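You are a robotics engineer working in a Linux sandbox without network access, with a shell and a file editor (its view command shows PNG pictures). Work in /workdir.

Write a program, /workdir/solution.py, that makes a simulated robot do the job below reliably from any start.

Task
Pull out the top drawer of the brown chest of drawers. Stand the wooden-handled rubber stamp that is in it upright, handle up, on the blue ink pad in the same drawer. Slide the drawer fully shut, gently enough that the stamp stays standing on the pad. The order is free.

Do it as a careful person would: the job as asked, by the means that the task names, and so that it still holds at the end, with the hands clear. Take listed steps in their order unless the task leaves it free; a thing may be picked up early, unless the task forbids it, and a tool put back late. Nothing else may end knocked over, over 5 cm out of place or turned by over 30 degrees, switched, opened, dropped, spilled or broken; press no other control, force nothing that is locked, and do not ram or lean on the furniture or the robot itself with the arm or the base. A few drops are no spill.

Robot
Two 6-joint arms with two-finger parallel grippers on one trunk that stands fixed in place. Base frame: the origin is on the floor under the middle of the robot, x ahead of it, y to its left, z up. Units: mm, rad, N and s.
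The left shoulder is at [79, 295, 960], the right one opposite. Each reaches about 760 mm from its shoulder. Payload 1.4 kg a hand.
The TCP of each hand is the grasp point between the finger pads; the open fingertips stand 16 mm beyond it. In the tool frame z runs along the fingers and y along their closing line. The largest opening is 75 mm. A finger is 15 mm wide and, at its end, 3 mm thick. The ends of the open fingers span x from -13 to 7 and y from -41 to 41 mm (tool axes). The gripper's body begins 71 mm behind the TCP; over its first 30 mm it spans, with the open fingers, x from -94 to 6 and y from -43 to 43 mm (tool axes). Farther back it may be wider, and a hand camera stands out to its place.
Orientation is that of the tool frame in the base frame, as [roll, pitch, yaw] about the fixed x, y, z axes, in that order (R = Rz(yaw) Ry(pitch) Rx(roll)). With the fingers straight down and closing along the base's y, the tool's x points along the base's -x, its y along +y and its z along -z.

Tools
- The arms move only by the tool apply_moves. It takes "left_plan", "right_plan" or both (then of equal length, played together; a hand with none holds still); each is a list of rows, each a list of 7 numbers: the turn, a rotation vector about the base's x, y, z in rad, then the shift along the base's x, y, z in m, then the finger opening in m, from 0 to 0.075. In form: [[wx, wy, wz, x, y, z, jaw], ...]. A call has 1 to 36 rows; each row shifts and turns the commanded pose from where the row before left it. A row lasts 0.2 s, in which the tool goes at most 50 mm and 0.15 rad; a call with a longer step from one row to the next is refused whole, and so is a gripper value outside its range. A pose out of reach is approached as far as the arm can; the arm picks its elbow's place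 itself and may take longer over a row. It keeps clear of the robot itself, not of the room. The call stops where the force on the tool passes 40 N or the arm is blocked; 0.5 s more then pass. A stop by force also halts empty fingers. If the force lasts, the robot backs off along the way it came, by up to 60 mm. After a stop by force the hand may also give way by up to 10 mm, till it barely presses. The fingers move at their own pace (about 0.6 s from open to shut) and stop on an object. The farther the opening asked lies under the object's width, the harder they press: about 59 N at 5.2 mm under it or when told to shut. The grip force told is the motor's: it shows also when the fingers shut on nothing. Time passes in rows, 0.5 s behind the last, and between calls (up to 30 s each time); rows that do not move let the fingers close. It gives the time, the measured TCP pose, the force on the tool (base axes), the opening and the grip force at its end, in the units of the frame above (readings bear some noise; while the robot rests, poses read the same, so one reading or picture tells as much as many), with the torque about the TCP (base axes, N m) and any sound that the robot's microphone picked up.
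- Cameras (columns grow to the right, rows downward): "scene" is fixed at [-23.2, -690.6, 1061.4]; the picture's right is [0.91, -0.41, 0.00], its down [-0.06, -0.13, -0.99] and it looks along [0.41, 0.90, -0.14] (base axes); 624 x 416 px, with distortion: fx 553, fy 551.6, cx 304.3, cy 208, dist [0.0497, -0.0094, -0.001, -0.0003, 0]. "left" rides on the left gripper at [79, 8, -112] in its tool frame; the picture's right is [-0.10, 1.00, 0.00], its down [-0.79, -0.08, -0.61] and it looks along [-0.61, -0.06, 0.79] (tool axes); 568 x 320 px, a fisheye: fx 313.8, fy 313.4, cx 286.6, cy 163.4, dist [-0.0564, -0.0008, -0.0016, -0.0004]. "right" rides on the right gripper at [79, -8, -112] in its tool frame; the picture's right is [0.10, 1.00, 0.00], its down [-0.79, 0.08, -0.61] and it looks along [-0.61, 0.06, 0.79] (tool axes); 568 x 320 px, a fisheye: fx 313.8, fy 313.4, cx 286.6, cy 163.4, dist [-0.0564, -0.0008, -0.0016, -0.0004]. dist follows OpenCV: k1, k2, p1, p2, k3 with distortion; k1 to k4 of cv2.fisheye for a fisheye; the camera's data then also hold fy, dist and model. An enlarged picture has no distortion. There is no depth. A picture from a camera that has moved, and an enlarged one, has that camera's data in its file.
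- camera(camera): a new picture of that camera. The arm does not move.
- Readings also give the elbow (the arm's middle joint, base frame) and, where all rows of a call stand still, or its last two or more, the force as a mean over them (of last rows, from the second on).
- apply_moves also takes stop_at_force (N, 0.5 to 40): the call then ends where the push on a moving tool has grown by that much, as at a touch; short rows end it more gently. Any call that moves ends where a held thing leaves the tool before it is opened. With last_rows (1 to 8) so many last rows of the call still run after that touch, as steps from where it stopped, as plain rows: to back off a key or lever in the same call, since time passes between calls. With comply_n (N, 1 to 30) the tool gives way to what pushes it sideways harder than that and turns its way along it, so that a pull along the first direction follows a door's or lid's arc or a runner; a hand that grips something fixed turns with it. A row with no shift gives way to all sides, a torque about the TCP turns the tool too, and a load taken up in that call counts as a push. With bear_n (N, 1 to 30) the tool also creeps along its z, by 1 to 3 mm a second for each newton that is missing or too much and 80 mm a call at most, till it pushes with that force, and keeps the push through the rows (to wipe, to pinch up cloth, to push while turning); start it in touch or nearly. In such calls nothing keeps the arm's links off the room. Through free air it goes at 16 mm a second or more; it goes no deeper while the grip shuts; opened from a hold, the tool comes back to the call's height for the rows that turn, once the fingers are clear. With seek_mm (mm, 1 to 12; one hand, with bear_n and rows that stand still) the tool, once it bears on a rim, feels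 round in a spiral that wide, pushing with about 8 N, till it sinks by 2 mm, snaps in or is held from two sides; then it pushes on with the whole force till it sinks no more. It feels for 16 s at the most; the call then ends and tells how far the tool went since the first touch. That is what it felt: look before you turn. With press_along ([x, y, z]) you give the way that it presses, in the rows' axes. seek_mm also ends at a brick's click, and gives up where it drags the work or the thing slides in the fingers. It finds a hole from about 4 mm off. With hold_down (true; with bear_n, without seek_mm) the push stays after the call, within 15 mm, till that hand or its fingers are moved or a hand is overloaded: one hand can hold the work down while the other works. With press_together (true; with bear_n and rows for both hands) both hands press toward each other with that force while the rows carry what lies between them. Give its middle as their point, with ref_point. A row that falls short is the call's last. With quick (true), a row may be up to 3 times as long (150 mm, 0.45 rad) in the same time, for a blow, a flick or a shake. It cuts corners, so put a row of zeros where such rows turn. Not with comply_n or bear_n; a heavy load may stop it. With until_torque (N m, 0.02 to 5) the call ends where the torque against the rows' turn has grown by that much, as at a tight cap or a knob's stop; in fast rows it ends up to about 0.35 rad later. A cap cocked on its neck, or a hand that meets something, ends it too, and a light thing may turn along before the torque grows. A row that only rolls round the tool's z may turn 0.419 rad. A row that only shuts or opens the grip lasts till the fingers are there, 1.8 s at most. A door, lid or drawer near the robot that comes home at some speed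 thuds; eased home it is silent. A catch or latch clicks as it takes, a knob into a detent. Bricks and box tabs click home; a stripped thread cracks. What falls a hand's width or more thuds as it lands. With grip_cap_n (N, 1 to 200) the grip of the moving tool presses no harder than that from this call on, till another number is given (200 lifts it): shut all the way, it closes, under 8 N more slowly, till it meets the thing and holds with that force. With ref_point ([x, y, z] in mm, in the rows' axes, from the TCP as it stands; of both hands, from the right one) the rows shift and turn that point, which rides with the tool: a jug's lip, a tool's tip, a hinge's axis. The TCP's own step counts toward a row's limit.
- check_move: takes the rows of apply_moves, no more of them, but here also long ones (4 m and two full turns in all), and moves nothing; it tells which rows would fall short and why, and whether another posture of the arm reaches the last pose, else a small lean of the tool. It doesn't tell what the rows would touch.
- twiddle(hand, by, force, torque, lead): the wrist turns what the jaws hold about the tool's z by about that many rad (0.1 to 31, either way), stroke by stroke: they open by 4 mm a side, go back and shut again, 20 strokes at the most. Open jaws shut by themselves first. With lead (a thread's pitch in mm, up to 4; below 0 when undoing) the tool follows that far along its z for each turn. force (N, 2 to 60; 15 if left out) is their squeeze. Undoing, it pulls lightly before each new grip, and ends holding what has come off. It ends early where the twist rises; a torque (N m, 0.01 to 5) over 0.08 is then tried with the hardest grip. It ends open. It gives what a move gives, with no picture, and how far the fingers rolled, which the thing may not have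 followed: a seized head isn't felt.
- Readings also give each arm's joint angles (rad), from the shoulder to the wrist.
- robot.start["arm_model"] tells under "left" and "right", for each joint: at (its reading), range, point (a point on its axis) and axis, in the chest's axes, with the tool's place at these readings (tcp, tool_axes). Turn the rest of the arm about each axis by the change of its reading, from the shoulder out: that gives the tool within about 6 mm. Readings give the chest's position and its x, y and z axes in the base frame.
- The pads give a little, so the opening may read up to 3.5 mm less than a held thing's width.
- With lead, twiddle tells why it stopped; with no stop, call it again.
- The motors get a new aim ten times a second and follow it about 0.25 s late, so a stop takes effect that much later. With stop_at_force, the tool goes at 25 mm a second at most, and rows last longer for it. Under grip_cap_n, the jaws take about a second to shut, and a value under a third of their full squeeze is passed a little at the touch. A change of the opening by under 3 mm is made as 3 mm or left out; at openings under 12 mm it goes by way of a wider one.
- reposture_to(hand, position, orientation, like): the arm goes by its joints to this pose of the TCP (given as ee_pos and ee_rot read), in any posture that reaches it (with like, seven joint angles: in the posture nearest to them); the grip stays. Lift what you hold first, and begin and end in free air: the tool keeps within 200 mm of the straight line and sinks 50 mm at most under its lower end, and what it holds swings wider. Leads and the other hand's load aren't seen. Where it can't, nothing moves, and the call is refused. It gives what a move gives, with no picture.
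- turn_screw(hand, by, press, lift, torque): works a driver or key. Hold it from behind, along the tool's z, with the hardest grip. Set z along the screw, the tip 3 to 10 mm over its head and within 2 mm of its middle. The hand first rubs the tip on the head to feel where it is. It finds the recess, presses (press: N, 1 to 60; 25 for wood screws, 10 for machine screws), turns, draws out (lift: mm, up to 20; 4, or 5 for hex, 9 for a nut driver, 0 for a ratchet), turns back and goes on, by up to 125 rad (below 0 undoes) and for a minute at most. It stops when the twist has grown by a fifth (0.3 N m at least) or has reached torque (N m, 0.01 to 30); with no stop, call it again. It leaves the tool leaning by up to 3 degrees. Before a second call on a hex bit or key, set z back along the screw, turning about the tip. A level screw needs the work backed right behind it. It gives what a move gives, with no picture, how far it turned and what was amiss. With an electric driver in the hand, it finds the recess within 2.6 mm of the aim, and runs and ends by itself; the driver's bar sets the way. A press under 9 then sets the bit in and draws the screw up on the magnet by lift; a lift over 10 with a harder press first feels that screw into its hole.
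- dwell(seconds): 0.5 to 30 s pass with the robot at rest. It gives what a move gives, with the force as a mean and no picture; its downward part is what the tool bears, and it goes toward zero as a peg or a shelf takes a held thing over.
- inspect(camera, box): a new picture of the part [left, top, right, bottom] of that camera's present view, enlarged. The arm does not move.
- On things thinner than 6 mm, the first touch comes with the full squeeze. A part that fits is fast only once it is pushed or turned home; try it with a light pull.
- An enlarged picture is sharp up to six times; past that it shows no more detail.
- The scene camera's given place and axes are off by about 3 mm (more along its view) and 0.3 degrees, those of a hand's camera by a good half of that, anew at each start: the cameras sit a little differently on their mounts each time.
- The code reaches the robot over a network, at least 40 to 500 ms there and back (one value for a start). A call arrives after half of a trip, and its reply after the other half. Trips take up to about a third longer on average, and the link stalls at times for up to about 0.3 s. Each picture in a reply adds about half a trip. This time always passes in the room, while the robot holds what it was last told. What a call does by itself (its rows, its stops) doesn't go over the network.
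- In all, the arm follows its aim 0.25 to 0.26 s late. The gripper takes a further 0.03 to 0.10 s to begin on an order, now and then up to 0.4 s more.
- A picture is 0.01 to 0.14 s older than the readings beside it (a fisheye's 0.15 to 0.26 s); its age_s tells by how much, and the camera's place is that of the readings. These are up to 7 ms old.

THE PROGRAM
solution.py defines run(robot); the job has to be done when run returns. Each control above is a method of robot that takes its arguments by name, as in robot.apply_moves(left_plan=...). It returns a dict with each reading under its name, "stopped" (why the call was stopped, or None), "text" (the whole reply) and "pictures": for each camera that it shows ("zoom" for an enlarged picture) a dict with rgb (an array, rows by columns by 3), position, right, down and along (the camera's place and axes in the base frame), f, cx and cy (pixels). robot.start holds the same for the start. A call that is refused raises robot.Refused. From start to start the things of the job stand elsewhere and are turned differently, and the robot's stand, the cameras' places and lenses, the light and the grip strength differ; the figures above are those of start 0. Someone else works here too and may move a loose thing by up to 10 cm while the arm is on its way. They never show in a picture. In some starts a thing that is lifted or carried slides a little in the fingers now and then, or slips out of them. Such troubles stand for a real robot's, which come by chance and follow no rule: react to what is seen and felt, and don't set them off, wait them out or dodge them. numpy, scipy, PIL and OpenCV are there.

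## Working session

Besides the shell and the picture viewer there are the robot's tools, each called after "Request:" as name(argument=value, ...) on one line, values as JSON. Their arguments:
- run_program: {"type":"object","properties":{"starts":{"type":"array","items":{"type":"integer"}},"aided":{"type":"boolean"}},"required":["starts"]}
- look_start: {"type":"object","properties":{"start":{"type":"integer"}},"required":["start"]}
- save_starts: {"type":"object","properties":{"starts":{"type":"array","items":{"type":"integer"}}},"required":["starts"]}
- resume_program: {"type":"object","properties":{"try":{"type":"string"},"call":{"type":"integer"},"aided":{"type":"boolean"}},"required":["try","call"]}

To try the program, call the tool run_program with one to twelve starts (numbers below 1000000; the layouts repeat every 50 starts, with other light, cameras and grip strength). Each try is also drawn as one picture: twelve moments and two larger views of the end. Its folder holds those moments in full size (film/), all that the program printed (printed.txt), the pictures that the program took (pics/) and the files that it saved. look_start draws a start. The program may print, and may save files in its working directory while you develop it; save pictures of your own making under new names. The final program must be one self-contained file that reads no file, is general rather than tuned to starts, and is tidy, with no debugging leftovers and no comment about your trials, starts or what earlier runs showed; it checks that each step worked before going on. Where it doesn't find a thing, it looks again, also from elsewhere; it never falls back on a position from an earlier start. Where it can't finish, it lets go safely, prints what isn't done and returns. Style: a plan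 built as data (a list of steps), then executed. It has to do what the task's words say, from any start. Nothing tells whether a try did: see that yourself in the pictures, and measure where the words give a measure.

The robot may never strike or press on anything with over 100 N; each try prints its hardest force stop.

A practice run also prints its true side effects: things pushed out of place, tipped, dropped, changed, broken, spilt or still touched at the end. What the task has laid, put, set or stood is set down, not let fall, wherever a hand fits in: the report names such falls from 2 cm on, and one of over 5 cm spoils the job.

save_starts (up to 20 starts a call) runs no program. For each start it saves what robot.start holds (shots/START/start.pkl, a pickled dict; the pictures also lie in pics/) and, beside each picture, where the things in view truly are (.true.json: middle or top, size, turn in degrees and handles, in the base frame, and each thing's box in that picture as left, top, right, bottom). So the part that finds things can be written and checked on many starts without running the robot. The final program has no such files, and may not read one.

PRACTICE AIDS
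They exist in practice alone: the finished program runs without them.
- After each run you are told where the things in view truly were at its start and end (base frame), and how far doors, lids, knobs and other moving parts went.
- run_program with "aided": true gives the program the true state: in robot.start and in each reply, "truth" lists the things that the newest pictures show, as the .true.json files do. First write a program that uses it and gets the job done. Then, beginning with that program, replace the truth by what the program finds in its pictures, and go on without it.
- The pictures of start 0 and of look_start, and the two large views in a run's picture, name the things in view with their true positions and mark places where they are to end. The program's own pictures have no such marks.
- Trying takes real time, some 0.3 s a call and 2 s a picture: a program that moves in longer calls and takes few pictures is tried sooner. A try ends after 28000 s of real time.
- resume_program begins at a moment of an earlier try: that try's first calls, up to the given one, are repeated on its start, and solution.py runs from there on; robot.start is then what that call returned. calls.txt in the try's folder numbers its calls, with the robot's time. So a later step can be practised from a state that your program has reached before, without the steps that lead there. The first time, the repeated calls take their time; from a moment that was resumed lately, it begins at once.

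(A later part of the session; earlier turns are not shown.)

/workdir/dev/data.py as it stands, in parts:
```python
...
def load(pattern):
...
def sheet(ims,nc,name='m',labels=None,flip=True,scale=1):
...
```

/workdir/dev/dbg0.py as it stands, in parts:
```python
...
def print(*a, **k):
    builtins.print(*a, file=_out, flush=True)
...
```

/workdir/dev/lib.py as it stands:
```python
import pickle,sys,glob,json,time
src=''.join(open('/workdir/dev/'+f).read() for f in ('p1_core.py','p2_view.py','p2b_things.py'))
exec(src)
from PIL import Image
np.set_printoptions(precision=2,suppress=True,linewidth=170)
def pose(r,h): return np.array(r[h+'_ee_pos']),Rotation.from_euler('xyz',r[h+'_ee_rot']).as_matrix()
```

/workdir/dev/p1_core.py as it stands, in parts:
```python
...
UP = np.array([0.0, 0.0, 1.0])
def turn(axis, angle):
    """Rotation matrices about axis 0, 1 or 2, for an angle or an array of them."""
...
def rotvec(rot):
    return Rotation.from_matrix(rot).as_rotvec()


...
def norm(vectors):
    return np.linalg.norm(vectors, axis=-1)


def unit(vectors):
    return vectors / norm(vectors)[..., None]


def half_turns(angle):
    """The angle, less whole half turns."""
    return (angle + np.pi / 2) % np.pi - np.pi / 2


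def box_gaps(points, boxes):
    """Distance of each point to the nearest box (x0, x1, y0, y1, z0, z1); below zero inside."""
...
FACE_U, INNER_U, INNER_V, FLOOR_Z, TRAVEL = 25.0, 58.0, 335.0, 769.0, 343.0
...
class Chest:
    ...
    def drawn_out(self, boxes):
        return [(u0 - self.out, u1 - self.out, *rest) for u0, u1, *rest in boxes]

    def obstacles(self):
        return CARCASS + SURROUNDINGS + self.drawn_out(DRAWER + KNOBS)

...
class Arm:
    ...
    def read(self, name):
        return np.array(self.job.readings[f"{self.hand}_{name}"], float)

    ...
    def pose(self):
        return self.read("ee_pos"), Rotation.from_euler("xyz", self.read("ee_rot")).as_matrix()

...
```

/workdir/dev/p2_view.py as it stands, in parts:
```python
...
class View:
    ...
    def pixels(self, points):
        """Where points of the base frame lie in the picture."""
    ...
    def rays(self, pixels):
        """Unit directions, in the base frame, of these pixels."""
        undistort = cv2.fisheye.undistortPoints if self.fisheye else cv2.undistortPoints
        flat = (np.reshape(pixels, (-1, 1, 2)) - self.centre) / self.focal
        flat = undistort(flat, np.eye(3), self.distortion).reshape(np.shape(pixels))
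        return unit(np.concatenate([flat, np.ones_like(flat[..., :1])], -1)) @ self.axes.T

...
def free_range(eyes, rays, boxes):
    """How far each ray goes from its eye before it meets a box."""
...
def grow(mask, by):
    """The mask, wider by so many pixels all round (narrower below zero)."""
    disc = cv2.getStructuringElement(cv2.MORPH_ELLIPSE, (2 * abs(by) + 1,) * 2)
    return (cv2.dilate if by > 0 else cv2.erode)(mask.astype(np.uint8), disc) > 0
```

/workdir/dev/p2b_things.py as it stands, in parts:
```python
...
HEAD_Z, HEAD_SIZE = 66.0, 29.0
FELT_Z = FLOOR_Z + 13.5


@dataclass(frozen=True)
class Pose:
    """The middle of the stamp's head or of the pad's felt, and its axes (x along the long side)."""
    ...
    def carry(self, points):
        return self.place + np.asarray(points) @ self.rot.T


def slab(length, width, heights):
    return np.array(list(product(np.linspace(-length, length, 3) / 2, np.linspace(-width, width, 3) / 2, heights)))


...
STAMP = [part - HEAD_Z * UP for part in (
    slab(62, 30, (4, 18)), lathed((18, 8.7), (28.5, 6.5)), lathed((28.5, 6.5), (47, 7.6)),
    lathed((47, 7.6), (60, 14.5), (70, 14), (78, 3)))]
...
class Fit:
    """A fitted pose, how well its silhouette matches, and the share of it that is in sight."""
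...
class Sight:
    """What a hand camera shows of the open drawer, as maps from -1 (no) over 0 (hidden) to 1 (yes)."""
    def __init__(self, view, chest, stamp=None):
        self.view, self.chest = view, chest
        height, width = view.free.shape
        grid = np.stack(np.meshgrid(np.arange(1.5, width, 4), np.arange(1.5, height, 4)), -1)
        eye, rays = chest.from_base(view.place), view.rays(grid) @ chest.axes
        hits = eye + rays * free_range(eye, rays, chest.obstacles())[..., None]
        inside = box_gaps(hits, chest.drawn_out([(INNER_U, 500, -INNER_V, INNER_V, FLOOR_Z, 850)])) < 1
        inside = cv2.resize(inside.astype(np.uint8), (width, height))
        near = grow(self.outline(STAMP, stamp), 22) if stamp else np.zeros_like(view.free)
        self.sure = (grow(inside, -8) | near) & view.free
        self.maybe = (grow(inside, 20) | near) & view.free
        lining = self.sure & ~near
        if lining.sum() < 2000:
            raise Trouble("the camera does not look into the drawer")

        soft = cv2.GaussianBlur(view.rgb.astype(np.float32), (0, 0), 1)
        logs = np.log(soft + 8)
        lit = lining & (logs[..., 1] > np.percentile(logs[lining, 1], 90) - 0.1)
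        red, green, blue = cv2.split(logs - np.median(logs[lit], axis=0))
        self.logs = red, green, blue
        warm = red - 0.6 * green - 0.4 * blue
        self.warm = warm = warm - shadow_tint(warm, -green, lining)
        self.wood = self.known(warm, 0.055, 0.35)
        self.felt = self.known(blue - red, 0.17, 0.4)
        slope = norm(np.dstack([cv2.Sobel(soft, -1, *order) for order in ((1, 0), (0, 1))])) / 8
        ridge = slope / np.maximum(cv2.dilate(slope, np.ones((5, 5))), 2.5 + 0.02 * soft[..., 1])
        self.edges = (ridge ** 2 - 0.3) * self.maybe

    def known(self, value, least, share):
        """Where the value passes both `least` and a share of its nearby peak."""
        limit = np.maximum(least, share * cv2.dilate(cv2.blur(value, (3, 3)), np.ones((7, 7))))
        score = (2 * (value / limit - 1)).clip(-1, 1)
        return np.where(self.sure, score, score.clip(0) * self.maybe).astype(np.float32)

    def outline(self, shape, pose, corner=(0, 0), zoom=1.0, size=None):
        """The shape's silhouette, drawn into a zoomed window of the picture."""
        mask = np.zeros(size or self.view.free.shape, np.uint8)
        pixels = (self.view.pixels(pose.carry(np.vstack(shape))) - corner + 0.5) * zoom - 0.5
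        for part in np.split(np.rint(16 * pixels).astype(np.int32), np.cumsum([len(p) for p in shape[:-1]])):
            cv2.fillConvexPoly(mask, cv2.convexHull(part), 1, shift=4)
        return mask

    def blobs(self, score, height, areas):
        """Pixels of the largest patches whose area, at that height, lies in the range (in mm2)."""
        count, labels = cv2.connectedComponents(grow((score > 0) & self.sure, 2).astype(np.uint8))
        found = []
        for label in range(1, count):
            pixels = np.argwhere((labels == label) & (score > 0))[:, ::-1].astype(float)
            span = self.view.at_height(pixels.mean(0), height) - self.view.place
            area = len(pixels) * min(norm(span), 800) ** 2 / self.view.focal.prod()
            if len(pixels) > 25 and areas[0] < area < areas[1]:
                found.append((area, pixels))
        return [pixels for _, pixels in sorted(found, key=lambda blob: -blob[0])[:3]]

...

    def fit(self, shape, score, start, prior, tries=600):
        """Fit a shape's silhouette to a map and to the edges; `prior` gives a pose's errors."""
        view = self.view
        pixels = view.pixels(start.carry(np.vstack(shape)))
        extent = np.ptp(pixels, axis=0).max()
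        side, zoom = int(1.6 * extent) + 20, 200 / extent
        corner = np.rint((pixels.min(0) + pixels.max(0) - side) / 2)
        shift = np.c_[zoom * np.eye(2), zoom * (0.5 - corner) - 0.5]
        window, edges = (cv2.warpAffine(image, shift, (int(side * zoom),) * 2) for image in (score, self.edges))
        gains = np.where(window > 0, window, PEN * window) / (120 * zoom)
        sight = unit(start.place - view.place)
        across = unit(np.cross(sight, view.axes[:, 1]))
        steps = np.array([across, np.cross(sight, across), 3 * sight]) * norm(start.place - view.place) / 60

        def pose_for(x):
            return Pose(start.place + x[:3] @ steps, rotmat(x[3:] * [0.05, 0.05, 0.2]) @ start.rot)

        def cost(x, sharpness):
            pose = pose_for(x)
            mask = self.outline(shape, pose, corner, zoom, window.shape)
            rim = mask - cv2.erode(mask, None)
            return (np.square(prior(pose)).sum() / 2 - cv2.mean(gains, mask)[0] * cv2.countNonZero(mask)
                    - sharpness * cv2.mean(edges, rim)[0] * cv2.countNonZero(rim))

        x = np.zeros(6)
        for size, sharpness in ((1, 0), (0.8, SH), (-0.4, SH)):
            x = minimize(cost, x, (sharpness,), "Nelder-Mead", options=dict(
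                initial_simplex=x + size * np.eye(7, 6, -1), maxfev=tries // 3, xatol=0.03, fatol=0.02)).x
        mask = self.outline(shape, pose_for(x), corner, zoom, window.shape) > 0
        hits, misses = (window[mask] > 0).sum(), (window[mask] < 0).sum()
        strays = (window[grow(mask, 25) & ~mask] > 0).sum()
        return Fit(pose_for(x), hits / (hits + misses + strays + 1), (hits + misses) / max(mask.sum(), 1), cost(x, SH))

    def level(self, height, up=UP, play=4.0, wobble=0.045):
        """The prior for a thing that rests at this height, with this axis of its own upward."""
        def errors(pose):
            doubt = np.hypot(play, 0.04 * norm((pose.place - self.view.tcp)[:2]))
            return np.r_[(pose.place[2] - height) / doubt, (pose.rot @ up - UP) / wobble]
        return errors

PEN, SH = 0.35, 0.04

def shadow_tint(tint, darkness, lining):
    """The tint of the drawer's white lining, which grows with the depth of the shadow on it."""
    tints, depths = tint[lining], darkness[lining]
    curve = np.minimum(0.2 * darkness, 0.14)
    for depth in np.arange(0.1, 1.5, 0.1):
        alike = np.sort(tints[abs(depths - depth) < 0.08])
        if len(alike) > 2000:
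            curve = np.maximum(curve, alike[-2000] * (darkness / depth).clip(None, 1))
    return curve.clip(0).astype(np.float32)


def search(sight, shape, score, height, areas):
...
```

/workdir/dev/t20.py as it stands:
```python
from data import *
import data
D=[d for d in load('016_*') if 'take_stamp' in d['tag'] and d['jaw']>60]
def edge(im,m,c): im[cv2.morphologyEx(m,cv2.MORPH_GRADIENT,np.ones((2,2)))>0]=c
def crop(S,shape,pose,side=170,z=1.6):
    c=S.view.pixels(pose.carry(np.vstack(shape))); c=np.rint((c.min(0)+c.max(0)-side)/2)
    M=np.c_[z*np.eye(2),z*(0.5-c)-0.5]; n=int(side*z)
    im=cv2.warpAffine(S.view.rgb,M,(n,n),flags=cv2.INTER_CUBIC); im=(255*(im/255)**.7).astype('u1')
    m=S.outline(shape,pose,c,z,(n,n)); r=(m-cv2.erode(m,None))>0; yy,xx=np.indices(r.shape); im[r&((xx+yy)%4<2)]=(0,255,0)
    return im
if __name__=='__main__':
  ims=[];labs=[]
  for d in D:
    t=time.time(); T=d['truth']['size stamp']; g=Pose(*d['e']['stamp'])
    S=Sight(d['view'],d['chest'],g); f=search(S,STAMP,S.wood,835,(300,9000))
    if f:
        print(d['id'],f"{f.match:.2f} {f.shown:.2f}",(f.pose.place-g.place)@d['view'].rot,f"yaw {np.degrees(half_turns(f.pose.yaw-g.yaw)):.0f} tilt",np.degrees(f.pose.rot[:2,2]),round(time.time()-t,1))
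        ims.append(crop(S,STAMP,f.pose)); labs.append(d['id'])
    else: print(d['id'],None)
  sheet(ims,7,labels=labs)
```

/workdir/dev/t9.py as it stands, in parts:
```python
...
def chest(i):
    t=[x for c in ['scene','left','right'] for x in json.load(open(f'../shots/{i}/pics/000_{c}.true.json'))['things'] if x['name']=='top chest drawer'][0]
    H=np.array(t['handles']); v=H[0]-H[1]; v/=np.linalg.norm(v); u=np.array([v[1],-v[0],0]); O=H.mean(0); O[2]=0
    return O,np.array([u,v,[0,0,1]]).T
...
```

```bash
cd /workdir/dev && python - <<'E'
s=open('p2b_things.py').read()
s=s.replace("""inside = box_gaps(hits, chest.drawn_out([(INNER_U, 500, -INNER_V, INNER_V, FLOOR_Z, 850)])) < 1""","""inside = box_gaps(hits, chest.drawn_out(INSIDE)) < 1""")
s=s.replace("grow(inside, -8)","grow(inside, -10)")
s=s.replace("FELT_Z = FLOOR_Z + 13.5\n","FELT_Z = FLOOR_Z + 13.5\nINSIDE = [(INNER_U, depth, -INNER_V, INNER_V, FLOOR_Z, top) for depth, top in ((300, 885), (500, 850))]\n")
open('p2b_things.py','w').write(s)
E
python t20.py | tail -12
```

```text
016_19:43 None
016_20:45 0.80 0.98 [ 3.34  0.64 -4.21] yaw -7 tilt [ 1.33 -2.87] 0.8
016_20:47 0.77 1.00 [ 1.95  2.73 -0.02] yaw -4 tilt [ 1.28 -2.08] 0.8
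016_21:37 0.73 1.00 [-11.2    1.4   -0.54] yaw -3 tilt [-1.66 -2.82] 0.4
016_21:42 0.78 1.00 [-16.06  -1.59   5.98] yaw -5 tilt [-0.41 -1.06] 0.4
016_22:37 0.94 1.00 [ 1.79 -5.63 -0.91] yaw 3 tilt [0.49 1.84] 0.4
016_22:39 0.93 1.00 [ 4.28 -4.59  0.16] yaw 3 tilt [1.07 2.02] 0.4
016_23:37 0.85 0.99 [-0.11 -2.62 -4.19] yaw 3 tilt [-2.27  2.67] 0.8
016_23:40 0.84 1.00 [-1.25 -0.31 -3.51] yaw 3 tilt [-2.3   1.82] 0.7
016_24:37 0.90 1.00 [-4.44 16.54 -0.59] yaw -3 tilt [-2.28 -2.64] 0.4
016_24:39 0.94 0.98 [-1.5  15.34  2.02] yaw -3 tilt [-1.27 -2.01] 0.4
016_51:37 0.69 0.97 [ 21.28  -3.29 -18.64] yaw 57 tilt [ 3.17 -1.03] 0.4Traceback (most recent call last):
  File "/workdir/dev/t20.py", line 15, in <module>
    S=Sight(d['view'],d['chest'],g); f=search(S,STAMP,S.wood,835,(300,9000))
  File "<string>", line 524, in __init__
lib.Trouble: the camera does not look into the drawer
```

```bash
cd /workdir/dev && cat > t21.py <<'E'
from data import *
D={d['id']:d for d in load('01[46]_*')}
ims=[];labs=[]
for k in sys.argv[1:]:
    d=D[k]; g=d['e'].get('stamp'); g=g and Pose(*g)
    ims.append(d['view'].rgb); labs+=[k,'']
    try:
        S=Sight(d['view'],d['chest'],g)
        m=(S.warm*600+80).clip(0,255).astype('u1'); im=np.dstack([m]*3); im[S.wood>0,2]=0; im[S.felt>0]=(0,100,255); im[~S.sure,0]//=2; im[~S.maybe]=(0,0,60)
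    except Trouble: im=ims[-1]*0
    ims.append(im)
sheet(ims,4,labels=labs,scale=.8)
E
python t21.py 016_51:37 016_51:39 016_19:40 016_19:43 016_21:37 016_21:42
```

```text
(no output)
```

View /workdir/pics/m.png

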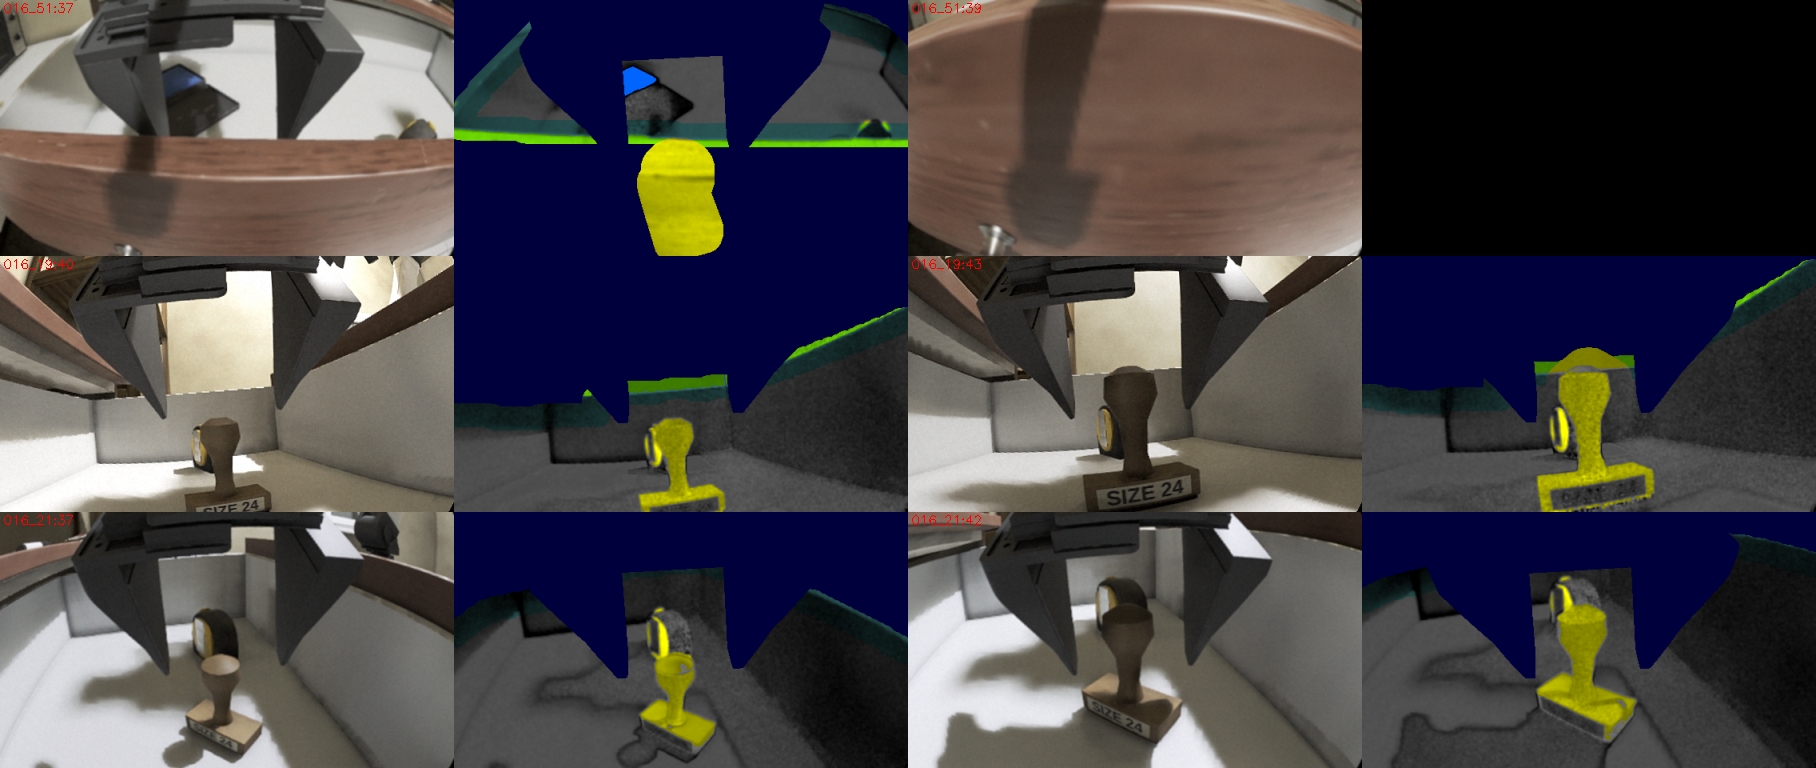

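```bash
cd /workdir/dev && python - <<'E'
s=open('p2b_things.py').read()
a=s.index("        hits = eye + rays"); b=s.index("        lining = self.sure")
s=s[:a]+'''        ranges = free_range(eye, rays, chest.obstacles())
        inside = box_gaps(eye + rays * ranges[..., None], chest.drawn_out(INSIDE)) < 1
        inside, near = cv2.resize(inside.astype(np.uint8), (width, height)), np.zeros_like(view.free)
        if stamp:
            clear = cv2.resize(ranges, (width, height)) > norm(stamp.place - view.place) - 10
            near = grow(self.outline(STAMP, stamp), 25) & grow(clear, -10)
        self.sure = (grow(inside, -10) | near) & view.free
        self.maybe = (grow(inside, 20) | near) & view.free
'''+s[b:]
s=s.replace("""        self.wood = self.known(warm, 0.055, 0.35)
""","""        self.yellow = (2 * green - red - blue > 0.3) & self.maybe
        self.wood = self.known(warm, 0.055, 0.35) * ~grow(self.yellow, 2)
""")
s=s.replace('''    def fit(self''','''    def matched(self, shape, score, pose, reach):
        """The pose, shifted across the line of sight by up to `reach` mm to cover the most of a map."""
        view, distance = self.view, norm(pose.place - self.view.place)
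        by = int(reach * view.focal[0] / distance)
        gains = np.pad(np.where(score > 0, score, PEN * score), by)
        cover = cv2.matchTemplate(gains, self.outline(shape, pose).astype(np.float32), cv2.TM_CCORR)
        shift = np.subtract(cv2.minMaxLoc(cover)[3], by)
        return replace(pose, place=view.place + distance * view.rays(view.pixels(pose.place) + shift))

    def fit(self''')
s+='''def refine(sight, shape, score, guess, prior, reach=25):
    return sight.fit(shape, score, sight.matched(shape, score, guess, reach), prior)


'''
open('p2b_things.py','w').write(s)
s=open('t20.py').read()
s=s.replace("S=Sight(d['view'],d['chest'],g); f=search(S,STAMP,S.wood,835,(300,9000))","""
    try: S=Sight(d['view'],d['chest'],g)
    except Trouble: continue
    f=refine(S,STAMP,S.wood,Pose(g.place+rng.normal(size=3)*[6,6,0],turn(2,g.yaw+rng.normal()*.1)),S.level(835))""").replace("    \n    try","    try").replace("  ims=[];labs=[]","  ims=[];labs=[];rng=np.random.default_rng(0)")
open('t20.py','w').write(s)
E
python t20.py
```

```text
016_15:40 0.83 1.00 [-11.09  -3.06  -1.16] yaw 0 tilt [ 0.22 -0.98] 0.2
016_15:45 0.74 1.00 [-7.5  -2.45 -2.13] yaw 0 tilt [-0.02 -0.52] 0.2
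016_15:47 0.75 1.00 [-9.31 -3.41  0.07] yaw 1 tilt [-0.79 -1.38] 0.2
016_19:40 0.73 0.89 [0.22 3.25 0.45] yaw -2 tilt [ 0.72 -0.74] 0.2
016_19:43 0.58 1.00 [-0.81  3.07  2.08] yaw 0 tilt [ 0.4  -1.24] 0.2
016_20:45 0.79 0.98 [ 3.88  0.78 -5.02] yaw -8 tilt [ 1.02 -2.14] 0.2
016_20:47 0.78 1.00 [2.26 2.72 0.22] yaw -4 tilt [ 1.15 -1.56] 0.2
016_21:37 0.74 1.00 [-10.38   1.27   0.34] yaw -3 tilt [-1.46 -1.13] 0.2
016_21:42 0.77 1.00 [-11.12   0.05   2.87] yaw -9 tilt [-0.74  0.29] 0.2
016_22:37 0.94 1.00 [ 1.74 -5.83 -0.85] yaw 3 tilt [0.79 1.71] 0.2
016_22:39 0.93 1.00 [ 4.18 -4.75  0.27] yaw 3 tilt [1.13 1.88] 0.2
016_23:37 0.87 0.99 [ 0.28 -2.79 -2.1 ] yaw 2 tilt [-2.45  1.26] 0.2
016_23:40 0.87 1.00 [-1.86 -1.25 -0.03] yaw 3 tilt [-1.71  0.28] 0.2
016_24:37 0.90 1.00 [-4.78 16.46 -0.07] yaw -2 tilt [-2.1  -2.72] 0.2
016_24:39 0.94 0.98 [-1.34 15.29  1.75] yaw -3 tilt [-1.36 -2.12] 0.2
016_51:37 0.62 0.10 [-25.83  -6.98   4.11] yaw 5 tilt [-0.1  -0.17] 0.1
016_51:57 0.92 1.00 [-1.47  3.37 -2.22] yaw -1 tilt [-1.04 -0.05] 0.2
016_51:61 0.87 1.00 [-0.77  2.72 -3.47] yaw 1 tilt [-0.52  0.43] 0.2
016_53:38 0.95 0.96 [ 2.96 -9.25 -9.36] yaw -1 tilt [-2.08  1.74] 0.2
016_53:40 0.95 1.00 [  3.66  -4.61 -11.3 ] yaw -2 tilt [-2.12  1.6 ] 0.2
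016_60:35 0.88 1.00 [-5.09 -5.74 -1.82] yaw 1 tilt [-0.59 -1.42] 0.2
016_60:37 0.84 1.00 [-3.39 -3.54 -3.67] yaw 1 tilt [ 0.31 -1.62] 0.2
016_63:38 0.69 1.00 [-12.46  -2.26   1.37] yaw 0 tilt [ 0.2  -0.06] 0.2
016_63:40 0.67 1.00 [-12.16  -4.72   3.32] yaw -1 tilt [0.35 0.8 ] 0.2
```

View /workdir/pics/m.png

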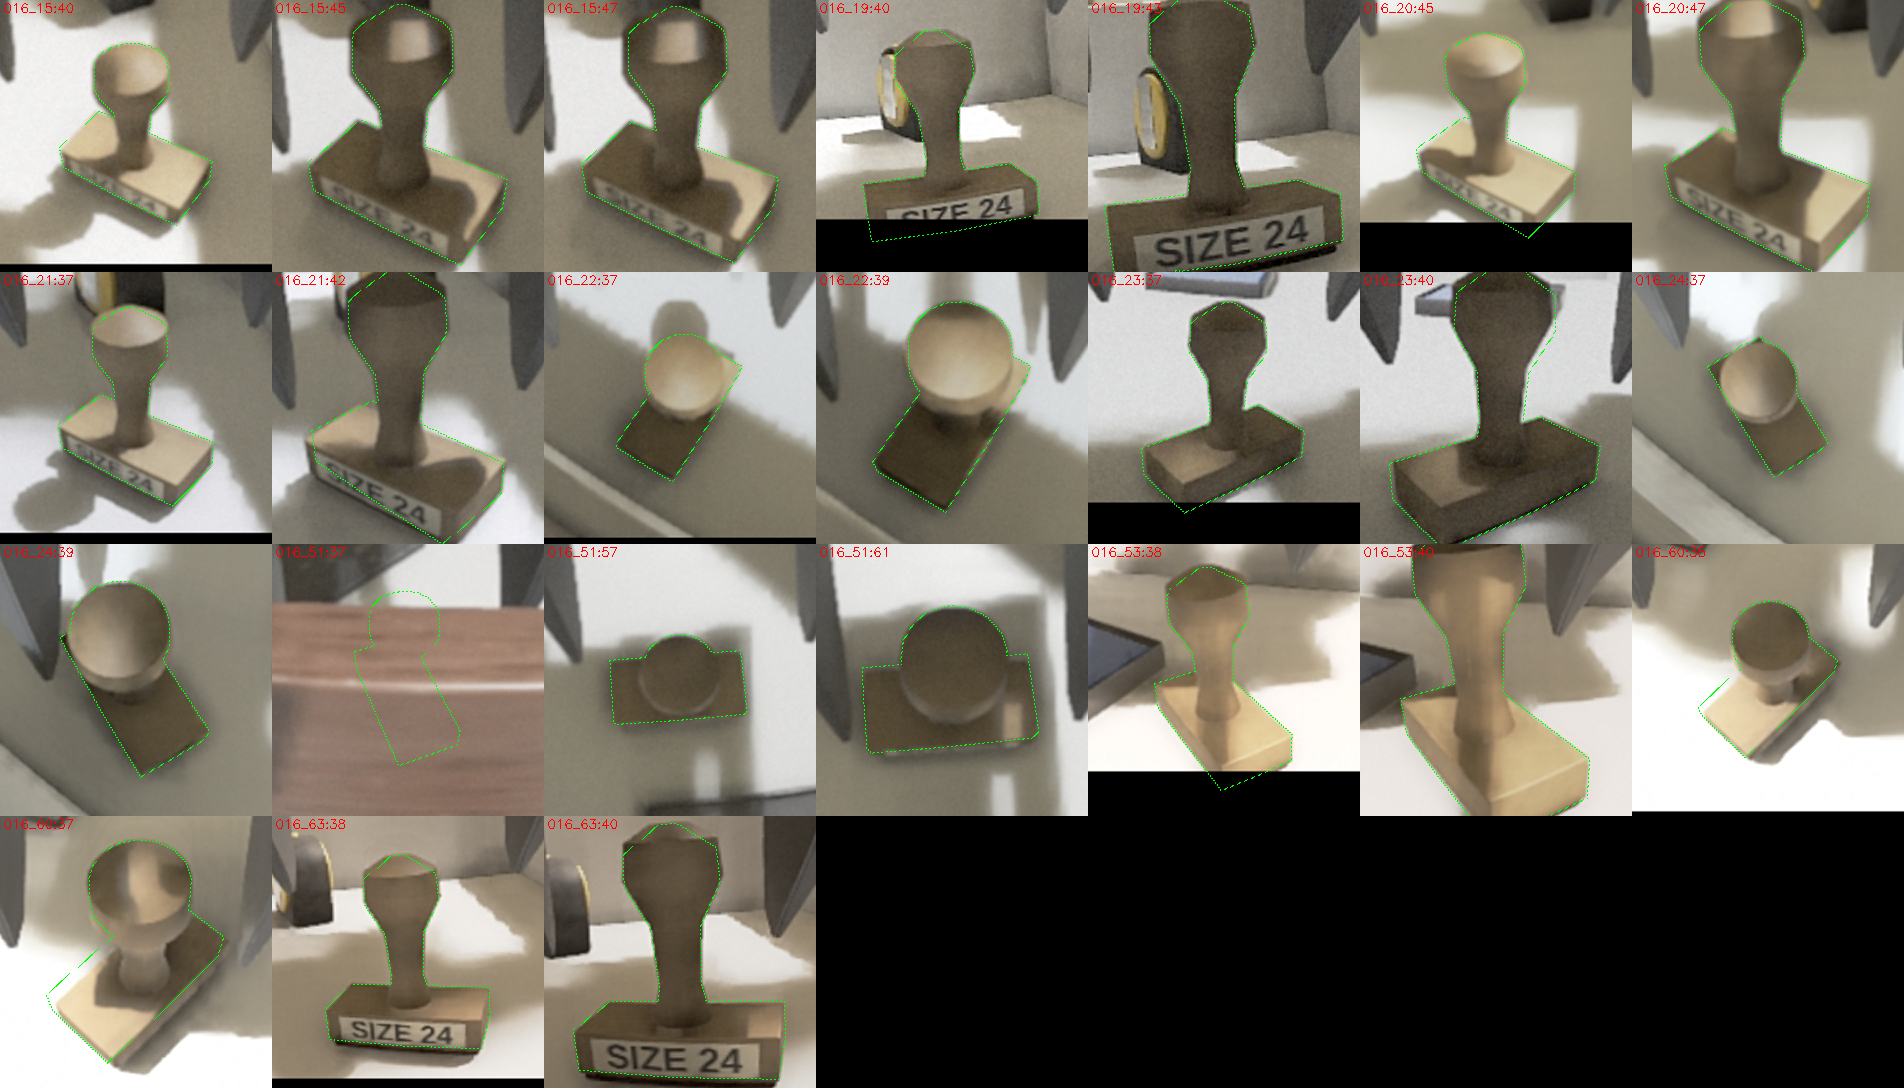

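```bash
cd /workdir/dev && python - <<'E'
s=open('p2b_things.py').read()
a=s.index("def slab("); b=s.index("@dataclass(frozen=True)\nclass Fit")
s=s[:a]+'''def slab(length, width, *heights):
    return np.array(list(product((-length / 2, 0, length / 2), (-width / 2, 0, width / 2), heights)))


def lathed(*profile):
    ring = turn(2, np.arange(16) * np.pi / 8)[..., 0]
    return np.vstack([radius * ring + height * UP for height, radius in profile])


class Shape:
    """Convex parts of one colour, and `vague` ones that may show others, such as a label."""

    def __init__(self, plain, vague=(), origin=0.0):
        self.points = np.vstack([*vague, *plain]) - origin * UP
        self.cuts = np.cumsum([len(part) for part in (*vague, *plain)])[:-1]
        self.values = [1] * len(vague) + [2] * len(plain)

    def draw(self, pixels, size):
        """The silhouette for these pixels of its points: 2 on plain parts, 1 on vague ones."""
        mask = np.zeros(size, np.uint8)
        for part, value in zip(np.split(np.rint(16 * pixels).astype(np.int32), self.cuts), self.values):
            cv2.fillConvexPoly(mask, cv2.convexHull(part), value, shift=4)
        return mask


def make(L=62,W=30,z0=4,z1=18,r1=8.7,z2=28.5,r2=6.5,z3=47,r3=7.6,z4=60,r4=14.5,z5=73,r5=13.3,z6=78,r6=2):
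    return Shape([slab(L, W, z1), lathed((z1, r1), (z2, r2)), lathed((z2, r2), (z3, r3)),
               lathed((z3, r3), (z4, r4), (z5, r5), (z6, r6))], [slab(L, W, z0, z1)], HEAD_Z)
STAMP = make()
FELT = Shape([slab(102, 64, 0)])


'''+s[b:]
a=s.index("    def outline("); b=s.index("    def blobs(")
s=s[:a]+'''    def outline(self, shape, pose):
        return shape.draw(self.view.pixels(pose.carry(shape.points)), self.view.free.shape) > 0

'''+s[b:]
s=s.replace("np.vstack(shape)","shape.points")
a=s.index("        gains = np.where(window > 0"); b=s.index("        sight = unit(")
s=s[:a]+'''        gains, losses = window.clip(0) / (120 * zoom), PEN * window.clip(None, 0) / (120 * zoom)
'''+s[b:]
a=s.index("        def cost(x"); b=s.index("        x = np.zeros(6)")
s=s[:a]+'''        def draw(pose):
            return shape.draw((view.pixels(pose.carry(shape.points)) - corner + 0.5) * zoom - 0.5, window.shape)

        def cost(x, sharpness):
            pose = pose_for(x)
            mask = draw(pose)
            rim = (cv2.erode(mask, None) == 0) * mask
            return (np.square(prior(pose)).sum() / 2 - total(gains, mask) - total(losses, mask >> 1)
                    - sharpness * total(edges, rim))

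'''+s[b:]
a=s.index("        mask = self.outline(shape, pose_for(x)"); b=s.index("    def level(")
s=s[:a]+'''        mask = draw(pose_for(x))
        hits, misses = (window[mask > 0] > 0).sum(), (window[mask > 1] < 0).sum()
        strays = (window[grow(mask, 25) & (mask == 0)] > 0).sum()
        return Fit(pose_for(x), hits / (hits + misses + strays + 1), (window[mask > 0] != 0).mean(), cost(x, SH))

'''+s[b:]
s=s.replace("def shadow_tint(tint, darkness, lining):",'''def total(image, mask):
    return cv2.mean(image, mask)[0] * cv2.countNonZero(mask)


def shadow_tint(tint, darkness, lining):''')
open('p2b_things.py','w').write(s)
s=open('t20.py').read()
s=s.replace("np.vstack(shape)","shape.points").replace("m=S.outline(shape,pose,c,z,(n,n));","m=shape.draw((S.view.pixels(pose.carry(shape.points))-c+.5)*z-.5,(n,n)).clip(0,1);")
open('t20.py','w').write(s)
E
cat > t22.py <<'E'
from t20 import *
import lib
items=[]
for d in D:
    g=Pose(*d['e']['stamp'])
    try: S=Sight(d['view'],d['chest'],g)
    except Trouble: continue
    f=refine(S,STAMP,S.wood,g,S.level(835))
    if f.shown>.8: items.append([S,f.pose])
P=dict(L=62,W=30,z0=4,z1=18,r1=8.7,z2=28.5,r2=6.5,z3=47,r3=7.6,z4=60,r4=14.5,z5=73,r5=13.3,z6=78,r6=2)
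from scipy.ndimage import map_coordinates
def tot(P):
    sh=make(**P); c=0
    for S,p in items:
        px=S.view.pixels(p.carry(sh.points)); lo=np.floor(px.min(0))-5; z=4
        m=sh.draw((px-lo+.5)*z-.5,(900,900)).clip(0,1)
        C=max(cv2.findContours(m,cv2.RETR_EXTERNAL,cv2.CHAIN_APPROX_NONE)[0],key=len)[:,0]
        q=(C+.5)/z-.5+lo; c+=map_coordinates(S.edges,q[:,::-1].T,order=1).mean()
    return c/len(items)
for it in range(3):
    for k in P:
        if k=='z6': continue
        vals=P[k]+np.linspace(-1.5,1.5,11)*(1 if k[0]=='z' or k in 'LW' or k=='r6' else .5); sc=[tot({**P,k:v}) for v in vals]; P[k]=round(float(vals[np.argmax(sc)]),1)
    print(P,tot(P))
    sh=make(**P)
    for x in items: x[1]=x[0].fit(sh,x[0].wood,x[1],x[0].level(835)).pose
E
time python t22.py
```

```text
{'L': 61.7, 'W': 29.7, 'z0': 4.0, 'z1': 18.0, 'r1': 9.4, 'z2': 29.1, 'r2': 6.5, 'z3': 46.7, 'r3': 7.6, 'z4': 60.6, 'r4': 14.9, 'z5': 73.0, 'r5': 13.6, 'z6': 78, 'r6': 3.5} 0.3359245
{'L': 61.4, 'W': 29.4, 'z0': 4.0, 'z1': 18.0, 'r1': 9.2, 'z2': 29.1, 'r2': 6.5, 'z3': 47.0, 'r3': 7.8, 'z4': 61.2, 'r4': 15.1, 'z5': 73.0, 'r5': 13.8, 'z6': 78, 'r6': 4.7} 0.35250264
{'L': 61.4, 'W': 29.4, 'z0': 4.0, 'z1': 18.0, 'r1': 9.0, 'z2': 30.0, 'r2': 6.5, 'z3': 47.6, 'r3': 7.8, 'z4': 61.5, 'r4': 15.1, 'z5': 73.0, 'r5': 13.8, 'z6': 78, 'r6': 5.0} 0.34588826
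real	0m23.738s
user	0m24.436s
sys	0m1.723s
```

```bash
cd /workdir/dev && python - <<'E'
s=open('p2b_things.py').read()
a=s.index("def make("); b=s.index("FELT = Shape")
s=s[:a]+'''STAMP = Shape([slab(62, 30, 18), lathed((18, 9), (29, 6.5)), lathed((29, 6.5), (47, 7.7)),
               lathed((47, 7.7), (61, 15), (73, 13.8), (78, 4.5))], [slab(62, 30, 4, 18)], HEAD_Z)
'''+s[b:]
s+='''def gripped(guess, rot):
    """The prior for a stamp that was held so in a tool of this orientation, and may have slid."""
    def errors(pose):
        slides = np.r_[(pose.place - guess.place) @ rot / [4, 1.5, 4],
                       rotvec(pose.rot @ guess.rot.T) @ rot / [0.07, 0.14, 0.1]]
        return 2 * np.sqrt(np.log1p(slides ** 2 / 4))
    return errors


def felt_map(sight, stamp):
    hiding = grow(sight.outline(STAMP, stamp) | sight.outline(STAMP, replace(stamp, place=stamp.carry(-4 * UP))), 3)
    return sight.felt * ~hiding


'''
open('p2b_things.py','w').write(s)
E
cat > t23.py <<'E'
from t20 import *
D=[d for d in load('016_*') if 'put_stamp' in d['tag']]
ims=[];labs=[];rng=np.random.default_rng(0);prev=None
for d in D:
    v=d['view']; e=d['e']; T=d['truth']['size stamp']; P=d['truth'].get('ink pad')
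    g=Pose(v.tcp+v.rot@e['held'][0],v.rot@e['held'][1]) if e['held'] else Pose(*e['stamp'])
    try: S=Sight(v,d['chest'],g)
    except Trouble: continue
    f=refine(S,STAMP,S.wood,g,gripped(g,v.rot),10) if e['held'] else refine(S,STAMP,S.wood,g,S.level(g.place[2]))
    gp=Pose(*e['pad']); p=refine(S,FELT,felt_map(S,f.pose),gp,S.level(FELT_Z),30)
    o=f"{d['id']:10} {'H' if e['held'] else '-'} S {f.match:.2f} {f.shown:.2f} P {p.match:.2f} {p.shown:.2f}"
    if P:
        R=turn(2,np.radians(P['yaw'])); true=(T['centre']-np.r_[P['centre'][:2],FELT_Z])@R+[0,36,0]
        est=(f.pose.carry([0,0,-27])-p.pose.place)@p.pose.rot
        o+=f" err {est-true} yaw {np.degrees(half_turns(f.pose.yaw-p.pose.yaw-np.radians(T['yaw']-P['yaw']))):.0f} tilt {np.degrees(np.arccos(f.pose.rot[:,2]@p.pose.rot[:,2])):.1f} / {T['tilt']}  head {(f.pose.place-v.tcp)@v.rot}"
    print(o)
    if d['id'].split(':')[0]!=prev or not e['held']:
        im=crop(S,STAMP,f.pose,240,1.1); c=S.view.pixels(f.pose.carry(STAMP.points)); c=np.rint((c.min(0)+c.max(0)-240)/2)
        m=FELT.draw((v.pixels(p.pose.carry(FELT.points))-c+.5)*1.1-.5,im.shape[:2]).clip(0,1); im[(m-cv2.erode(m,None))>0]=(255,0,0)
        ims.append(im); labs.append(d['id'])
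    prev=d['id'].split(':')[0]
sheet(ims,7,labels=labs)
E
python t23.py
```

```text
016_15:53  H S 0.92 0.91 P 0.98 0.67 err [-1.5  -3.2   3.77] yaw -1 tilt 5.9 / 7  head [-6.68  0.58 -5.47]
016_15:55  H S 0.93 0.91 P 0.98 0.67 err [-0.74 -2.23  2.67] yaw -1 tilt 5.7 / 7  head [-7.66 -0.18 -4.52]
016_15:58  H S 0.87 0.90 P 0.96 0.64 err [-0.53 -3.25  4.27] yaw 3 tilt 9.1 / 6  head [-5.59  0.12 -6.64]
016_15:62  - S 0.89 1.00 P 0.97 0.50 err [-1.08 -3.66  5.57] yaw -2 tilt 1.9 / 0  head [-10.87  -0.97  48.36]
016_19:48  H S 0.91 0.94 P 0.92 0.03 err [-6.76 -5.76 -2.66] yaw -1 tilt 1.8 / 2  head [ 1.69  2.11 -2.1 ]
016_19:51  H S 0.91 0.94 P 0.89 0.04 err [ -7.26 -30.16  -3.42] yaw -6 tilt 1.1 / 2  head [ 1.04  2.59 -1.39]
016_19:53  H S 0.89 0.95 P 0.69 0.05 err [-24.6  -19.71  -3.92] yaw -39 tilt 4.0 / 2  head [-0.75  2.08  1.11]
016_19:57  - S 0.86 0.94 P 0.33 0.00 err [-32.76 -43.66  -2.05] yaw -27 tilt 2.3 / 0  head [-2.94  0.65 55.46]
016_20:53  H S 0.96 0.95 P 0.97 0.32 err [1.86 3.25 0.63] yaw 0 tilt 3.5 / 1  head [ 0.1  -0.1  -1.06]
016_20:55  H S 0.95 0.95 P 0.97 0.32 err [1.3  2.06 1.51] yaw 0 tilt 3.2 / 1  head [-0.18 -0.37 -0.91]
016_20:57  H S 0.91 0.95 P 0.91 0.33 err [-2.96  4.39 -2.42] yaw 1 tilt 3.9 / 1  head [-1.62 -0.82  0.56]
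016_20:61  - S 0.89 1.00 P 0.93 0.28 err [2.93 0.45 2.61] yaw 1 tilt 1.2 / 0  head [-0.96  0.26 50.14]
016_21:48  H S 0.86 0.94 P 0.96 0.60 err [ 0.59 -2.03 -4.61] yaw -4 tilt 2.6 / 2  head [-12.4    0.27  -1.33]
016_21:50  H S 0.84 0.94 P 0.95 0.57 err [-1.62 -1.71 -4.22] yaw 0 tilt 5.2 / 1  head [-10.31   0.76  -2.19]
016_21:53  H S 0.73 0.95 P 0.93 0.52 err [ 3.95 -4.89 -5.77] yaw 3 tilt 2.5 / 2  head [-11.48   0.4   -0.19]
016_21:57  - S 0.83 1.00 P 0.91 0.39 err [-1.21  2.18  2.66] yaw 0 tilt 2.2 / 0  head [-12.2    4.38  49.69]
016_22:46  H S 0.88 0.88 P 0.91 0.33 err [-0.07 -0.7  -6.36] yaw -0 tilt 2.7 / 6  head [ 0.41 -1.16  7.09]
016_22:50  H S 0.87 0.88 P 0.86 0.35 err [-0.98 -0.38 -7.48] yaw 0 tilt 4.7 / 6  head [ 0.09 -0.52  7.91]
016_22:52  H S 0.89 0.88 P 0.85 0.35 err [-0.42  0.69 -6.99] yaw -0 tilt 3.9 / 6  head [-0.76 -1.33  7.73]
016_22:56  - S 0.80 1.00 P 0.92 0.52 err [-0.27 -1.51  1.89] yaw 1 tilt 1.6 / 0  head [ 2.25 -6.31 53.22]
016_23:46  H S 0.93 0.95 P 0.93 0.43 err [-2.74 -5.94  5.97] yaw 1 tilt 1.9 / 3  head [-6.24 -0.57  0.21]
016_23:48  H S 0.84 0.96 P 0.91 0.42 err [-1.87 -5.    4.98] yaw -1 tilt 2.8 / 2  head [-7.25 -0.27  1.28]
016_23:50  H S 0.81 0.96 P 0.90 0.42 err [-2.64 -5.66  5.22] yaw -1 tilt 2.5 / 1  head [-6.41 -0.72 -0.05]
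016_23:54  - S 0.88 1.00 P 0.85 0.54 err [ 8.   12.14  0.31] yaw 4 tilt 1.4 / 0  head [-23.41  -2.45  73.94]
016_24:44  H S 0.83 0.76 P 0.89 0.42 err [-3.82 -6.05 -2.47] yaw -1 tilt 7.8 / 17  head [-3.75  5.33 -0.91]
016_24:46  H S 0.84 0.76 P 0.84 0.46 err [-2.86 -8.58 -1.83] yaw 0 tilt 11.2 / 17  head [-3.26  6.05  1.62]
016_24:48  H S 0.84 0.76 P 0.85 0.45 err [-3.8  -7.6  -4.02] yaw 2 tilt 10.1 / 17  head [-3.55  5.69  1.99]
016_24:52  - S 0.81 1.00 P 0.94 0.62 err [-4.31 -4.    0.62] yaw 0 tilt 3.0 / 4  head [-14.94   9.23  60.15]
016_51:44  H S 0.94 0.94 P 0.95 0.42 err [-4.28  4.63 -5.57] yaw 1 tilt 2.1 / 3  head [-1.65 -0.8   6.83]
016_51:48  H S 0.94 0.94 P 0.97 0.51 err [-0.1   5.98 -2.36] yaw 1 tilt 3.0 / 3  head [-0.1  -0.57  5.23]
016_51:50  H S 0.93 0.95 P 0.97 0.52 err [-3.54  6.41 -4.87] yaw 1 tilt 2.2 / 3  head [-2.34 -0.48  7.51]
016_51:54  - S 0.90 1.00 P 0.96 0.40 err [-2.2   2.04 -1.27] yaw 0 tilt 0.7 / 0  head [-2.09 -1.6  52.58]
016_51:66  H S 0.89 0.71 P 0.89 0.45 err [-1.64  1.69 -4.68] yaw 3 tilt 1.7 / 1  head [-3.69  0.41 -0.95]
016_51:70  H S 0.90 0.71 P 0.93 0.41 err [0.87 0.51 1.62] yaw 0 tilt 1.9 / 0  head [-4.13  0.54 -0.7 ]
016_51:72  H S 0.85 0.71 P 0.92 0.42 err [0.37 0.86 0.66] yaw 4 tilt 2.0 / 0  head [-4.34  0.55  0.07]
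016_51:76  - S 0.83 1.00 P 0.92 0.51 err [-0.16  1.05  1.25] yaw -1 tilt 0.9 / 0  head [-4.33  2.93 49.12]
016_53:46  H S 0.96 0.93 P 0.96 0.30 err [-6.36  0.08  1.53] yaw 0 tilt 9.1 / 10  head [ 0.    0.48 -8.14]
016_53:48  H S 0.93 0.93 P 0.93 0.24 err [-2.78  1.23 -0.2 ] yaw 4 tilt 10.4 / 11  head [-0.95  0.09 -6.76]
016_53:50  H S 0.96 0.93 P 0.89 0.32 err [-0.82  0.31  3.12] yaw -1 tilt 6.9 / 10  head [-3.33  0.41 -7.5 ]
016_53:54  - S 0.89 0.98 P 0.91 0.24 err [-8.07  1.52  4.73] yaw -1 tilt 3.1 / 0  head [-3.97 -8.16 46.24]
016_60:43  H S 0.97 0.86 P 0.97 0.40 err [2.64 2.68 3.79] yaw 0 tilt 7.1 / 7  head [-6.31 -0.76 -2.17]
016_60:45  H S 0.97 0.86 P 0.97 0.40 err [1.54 2.96 3.1 ] yaw 0 tilt 7.0 / 7  head [-5.08 -1.02 -3.1 ]
016_60:47  H S 0.92 0.85 P 0.84 0.47 err [-0.96 -1.04 -0.19] yaw -1 tilt 6.3 / 8  head [-7.36 -0.94 -0.43]
016_60:51  - S 0.91 1.00 P 0.96 0.46 err [-1.63  3.17 -0.32] yaw 1 tilt 2.4 / 0  head [-7.35 -6.89 56.62]
016_63:48  H S 0.92 0.96 P 0.99 0.57 err [-0.44 10.04  2.64] yaw 4 tilt 3.2 / 1  head [-11.82  -0.63  -2.76]
016_63:53  H S 0.89 0.96 P 0.96 0.59 err [ 0.64 -0.84  2.19] yaw -1 tilt 2.5 / 2  head [-16.48  -0.94   2.88]
016_63:56  H S 0.86 0.97 P 0.94 0.66 err [0.65 3.   2.11] yaw -1 tilt 2.8 / 3  head [-17.03  -0.98   2.87]
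016_63:60  - S 0.89 1.00 P 0.92 0.58 err [0.71 2.64 2.36] yaw -4 tilt 2.1 / 0  head [-19.2   -6.41  57.28]
```

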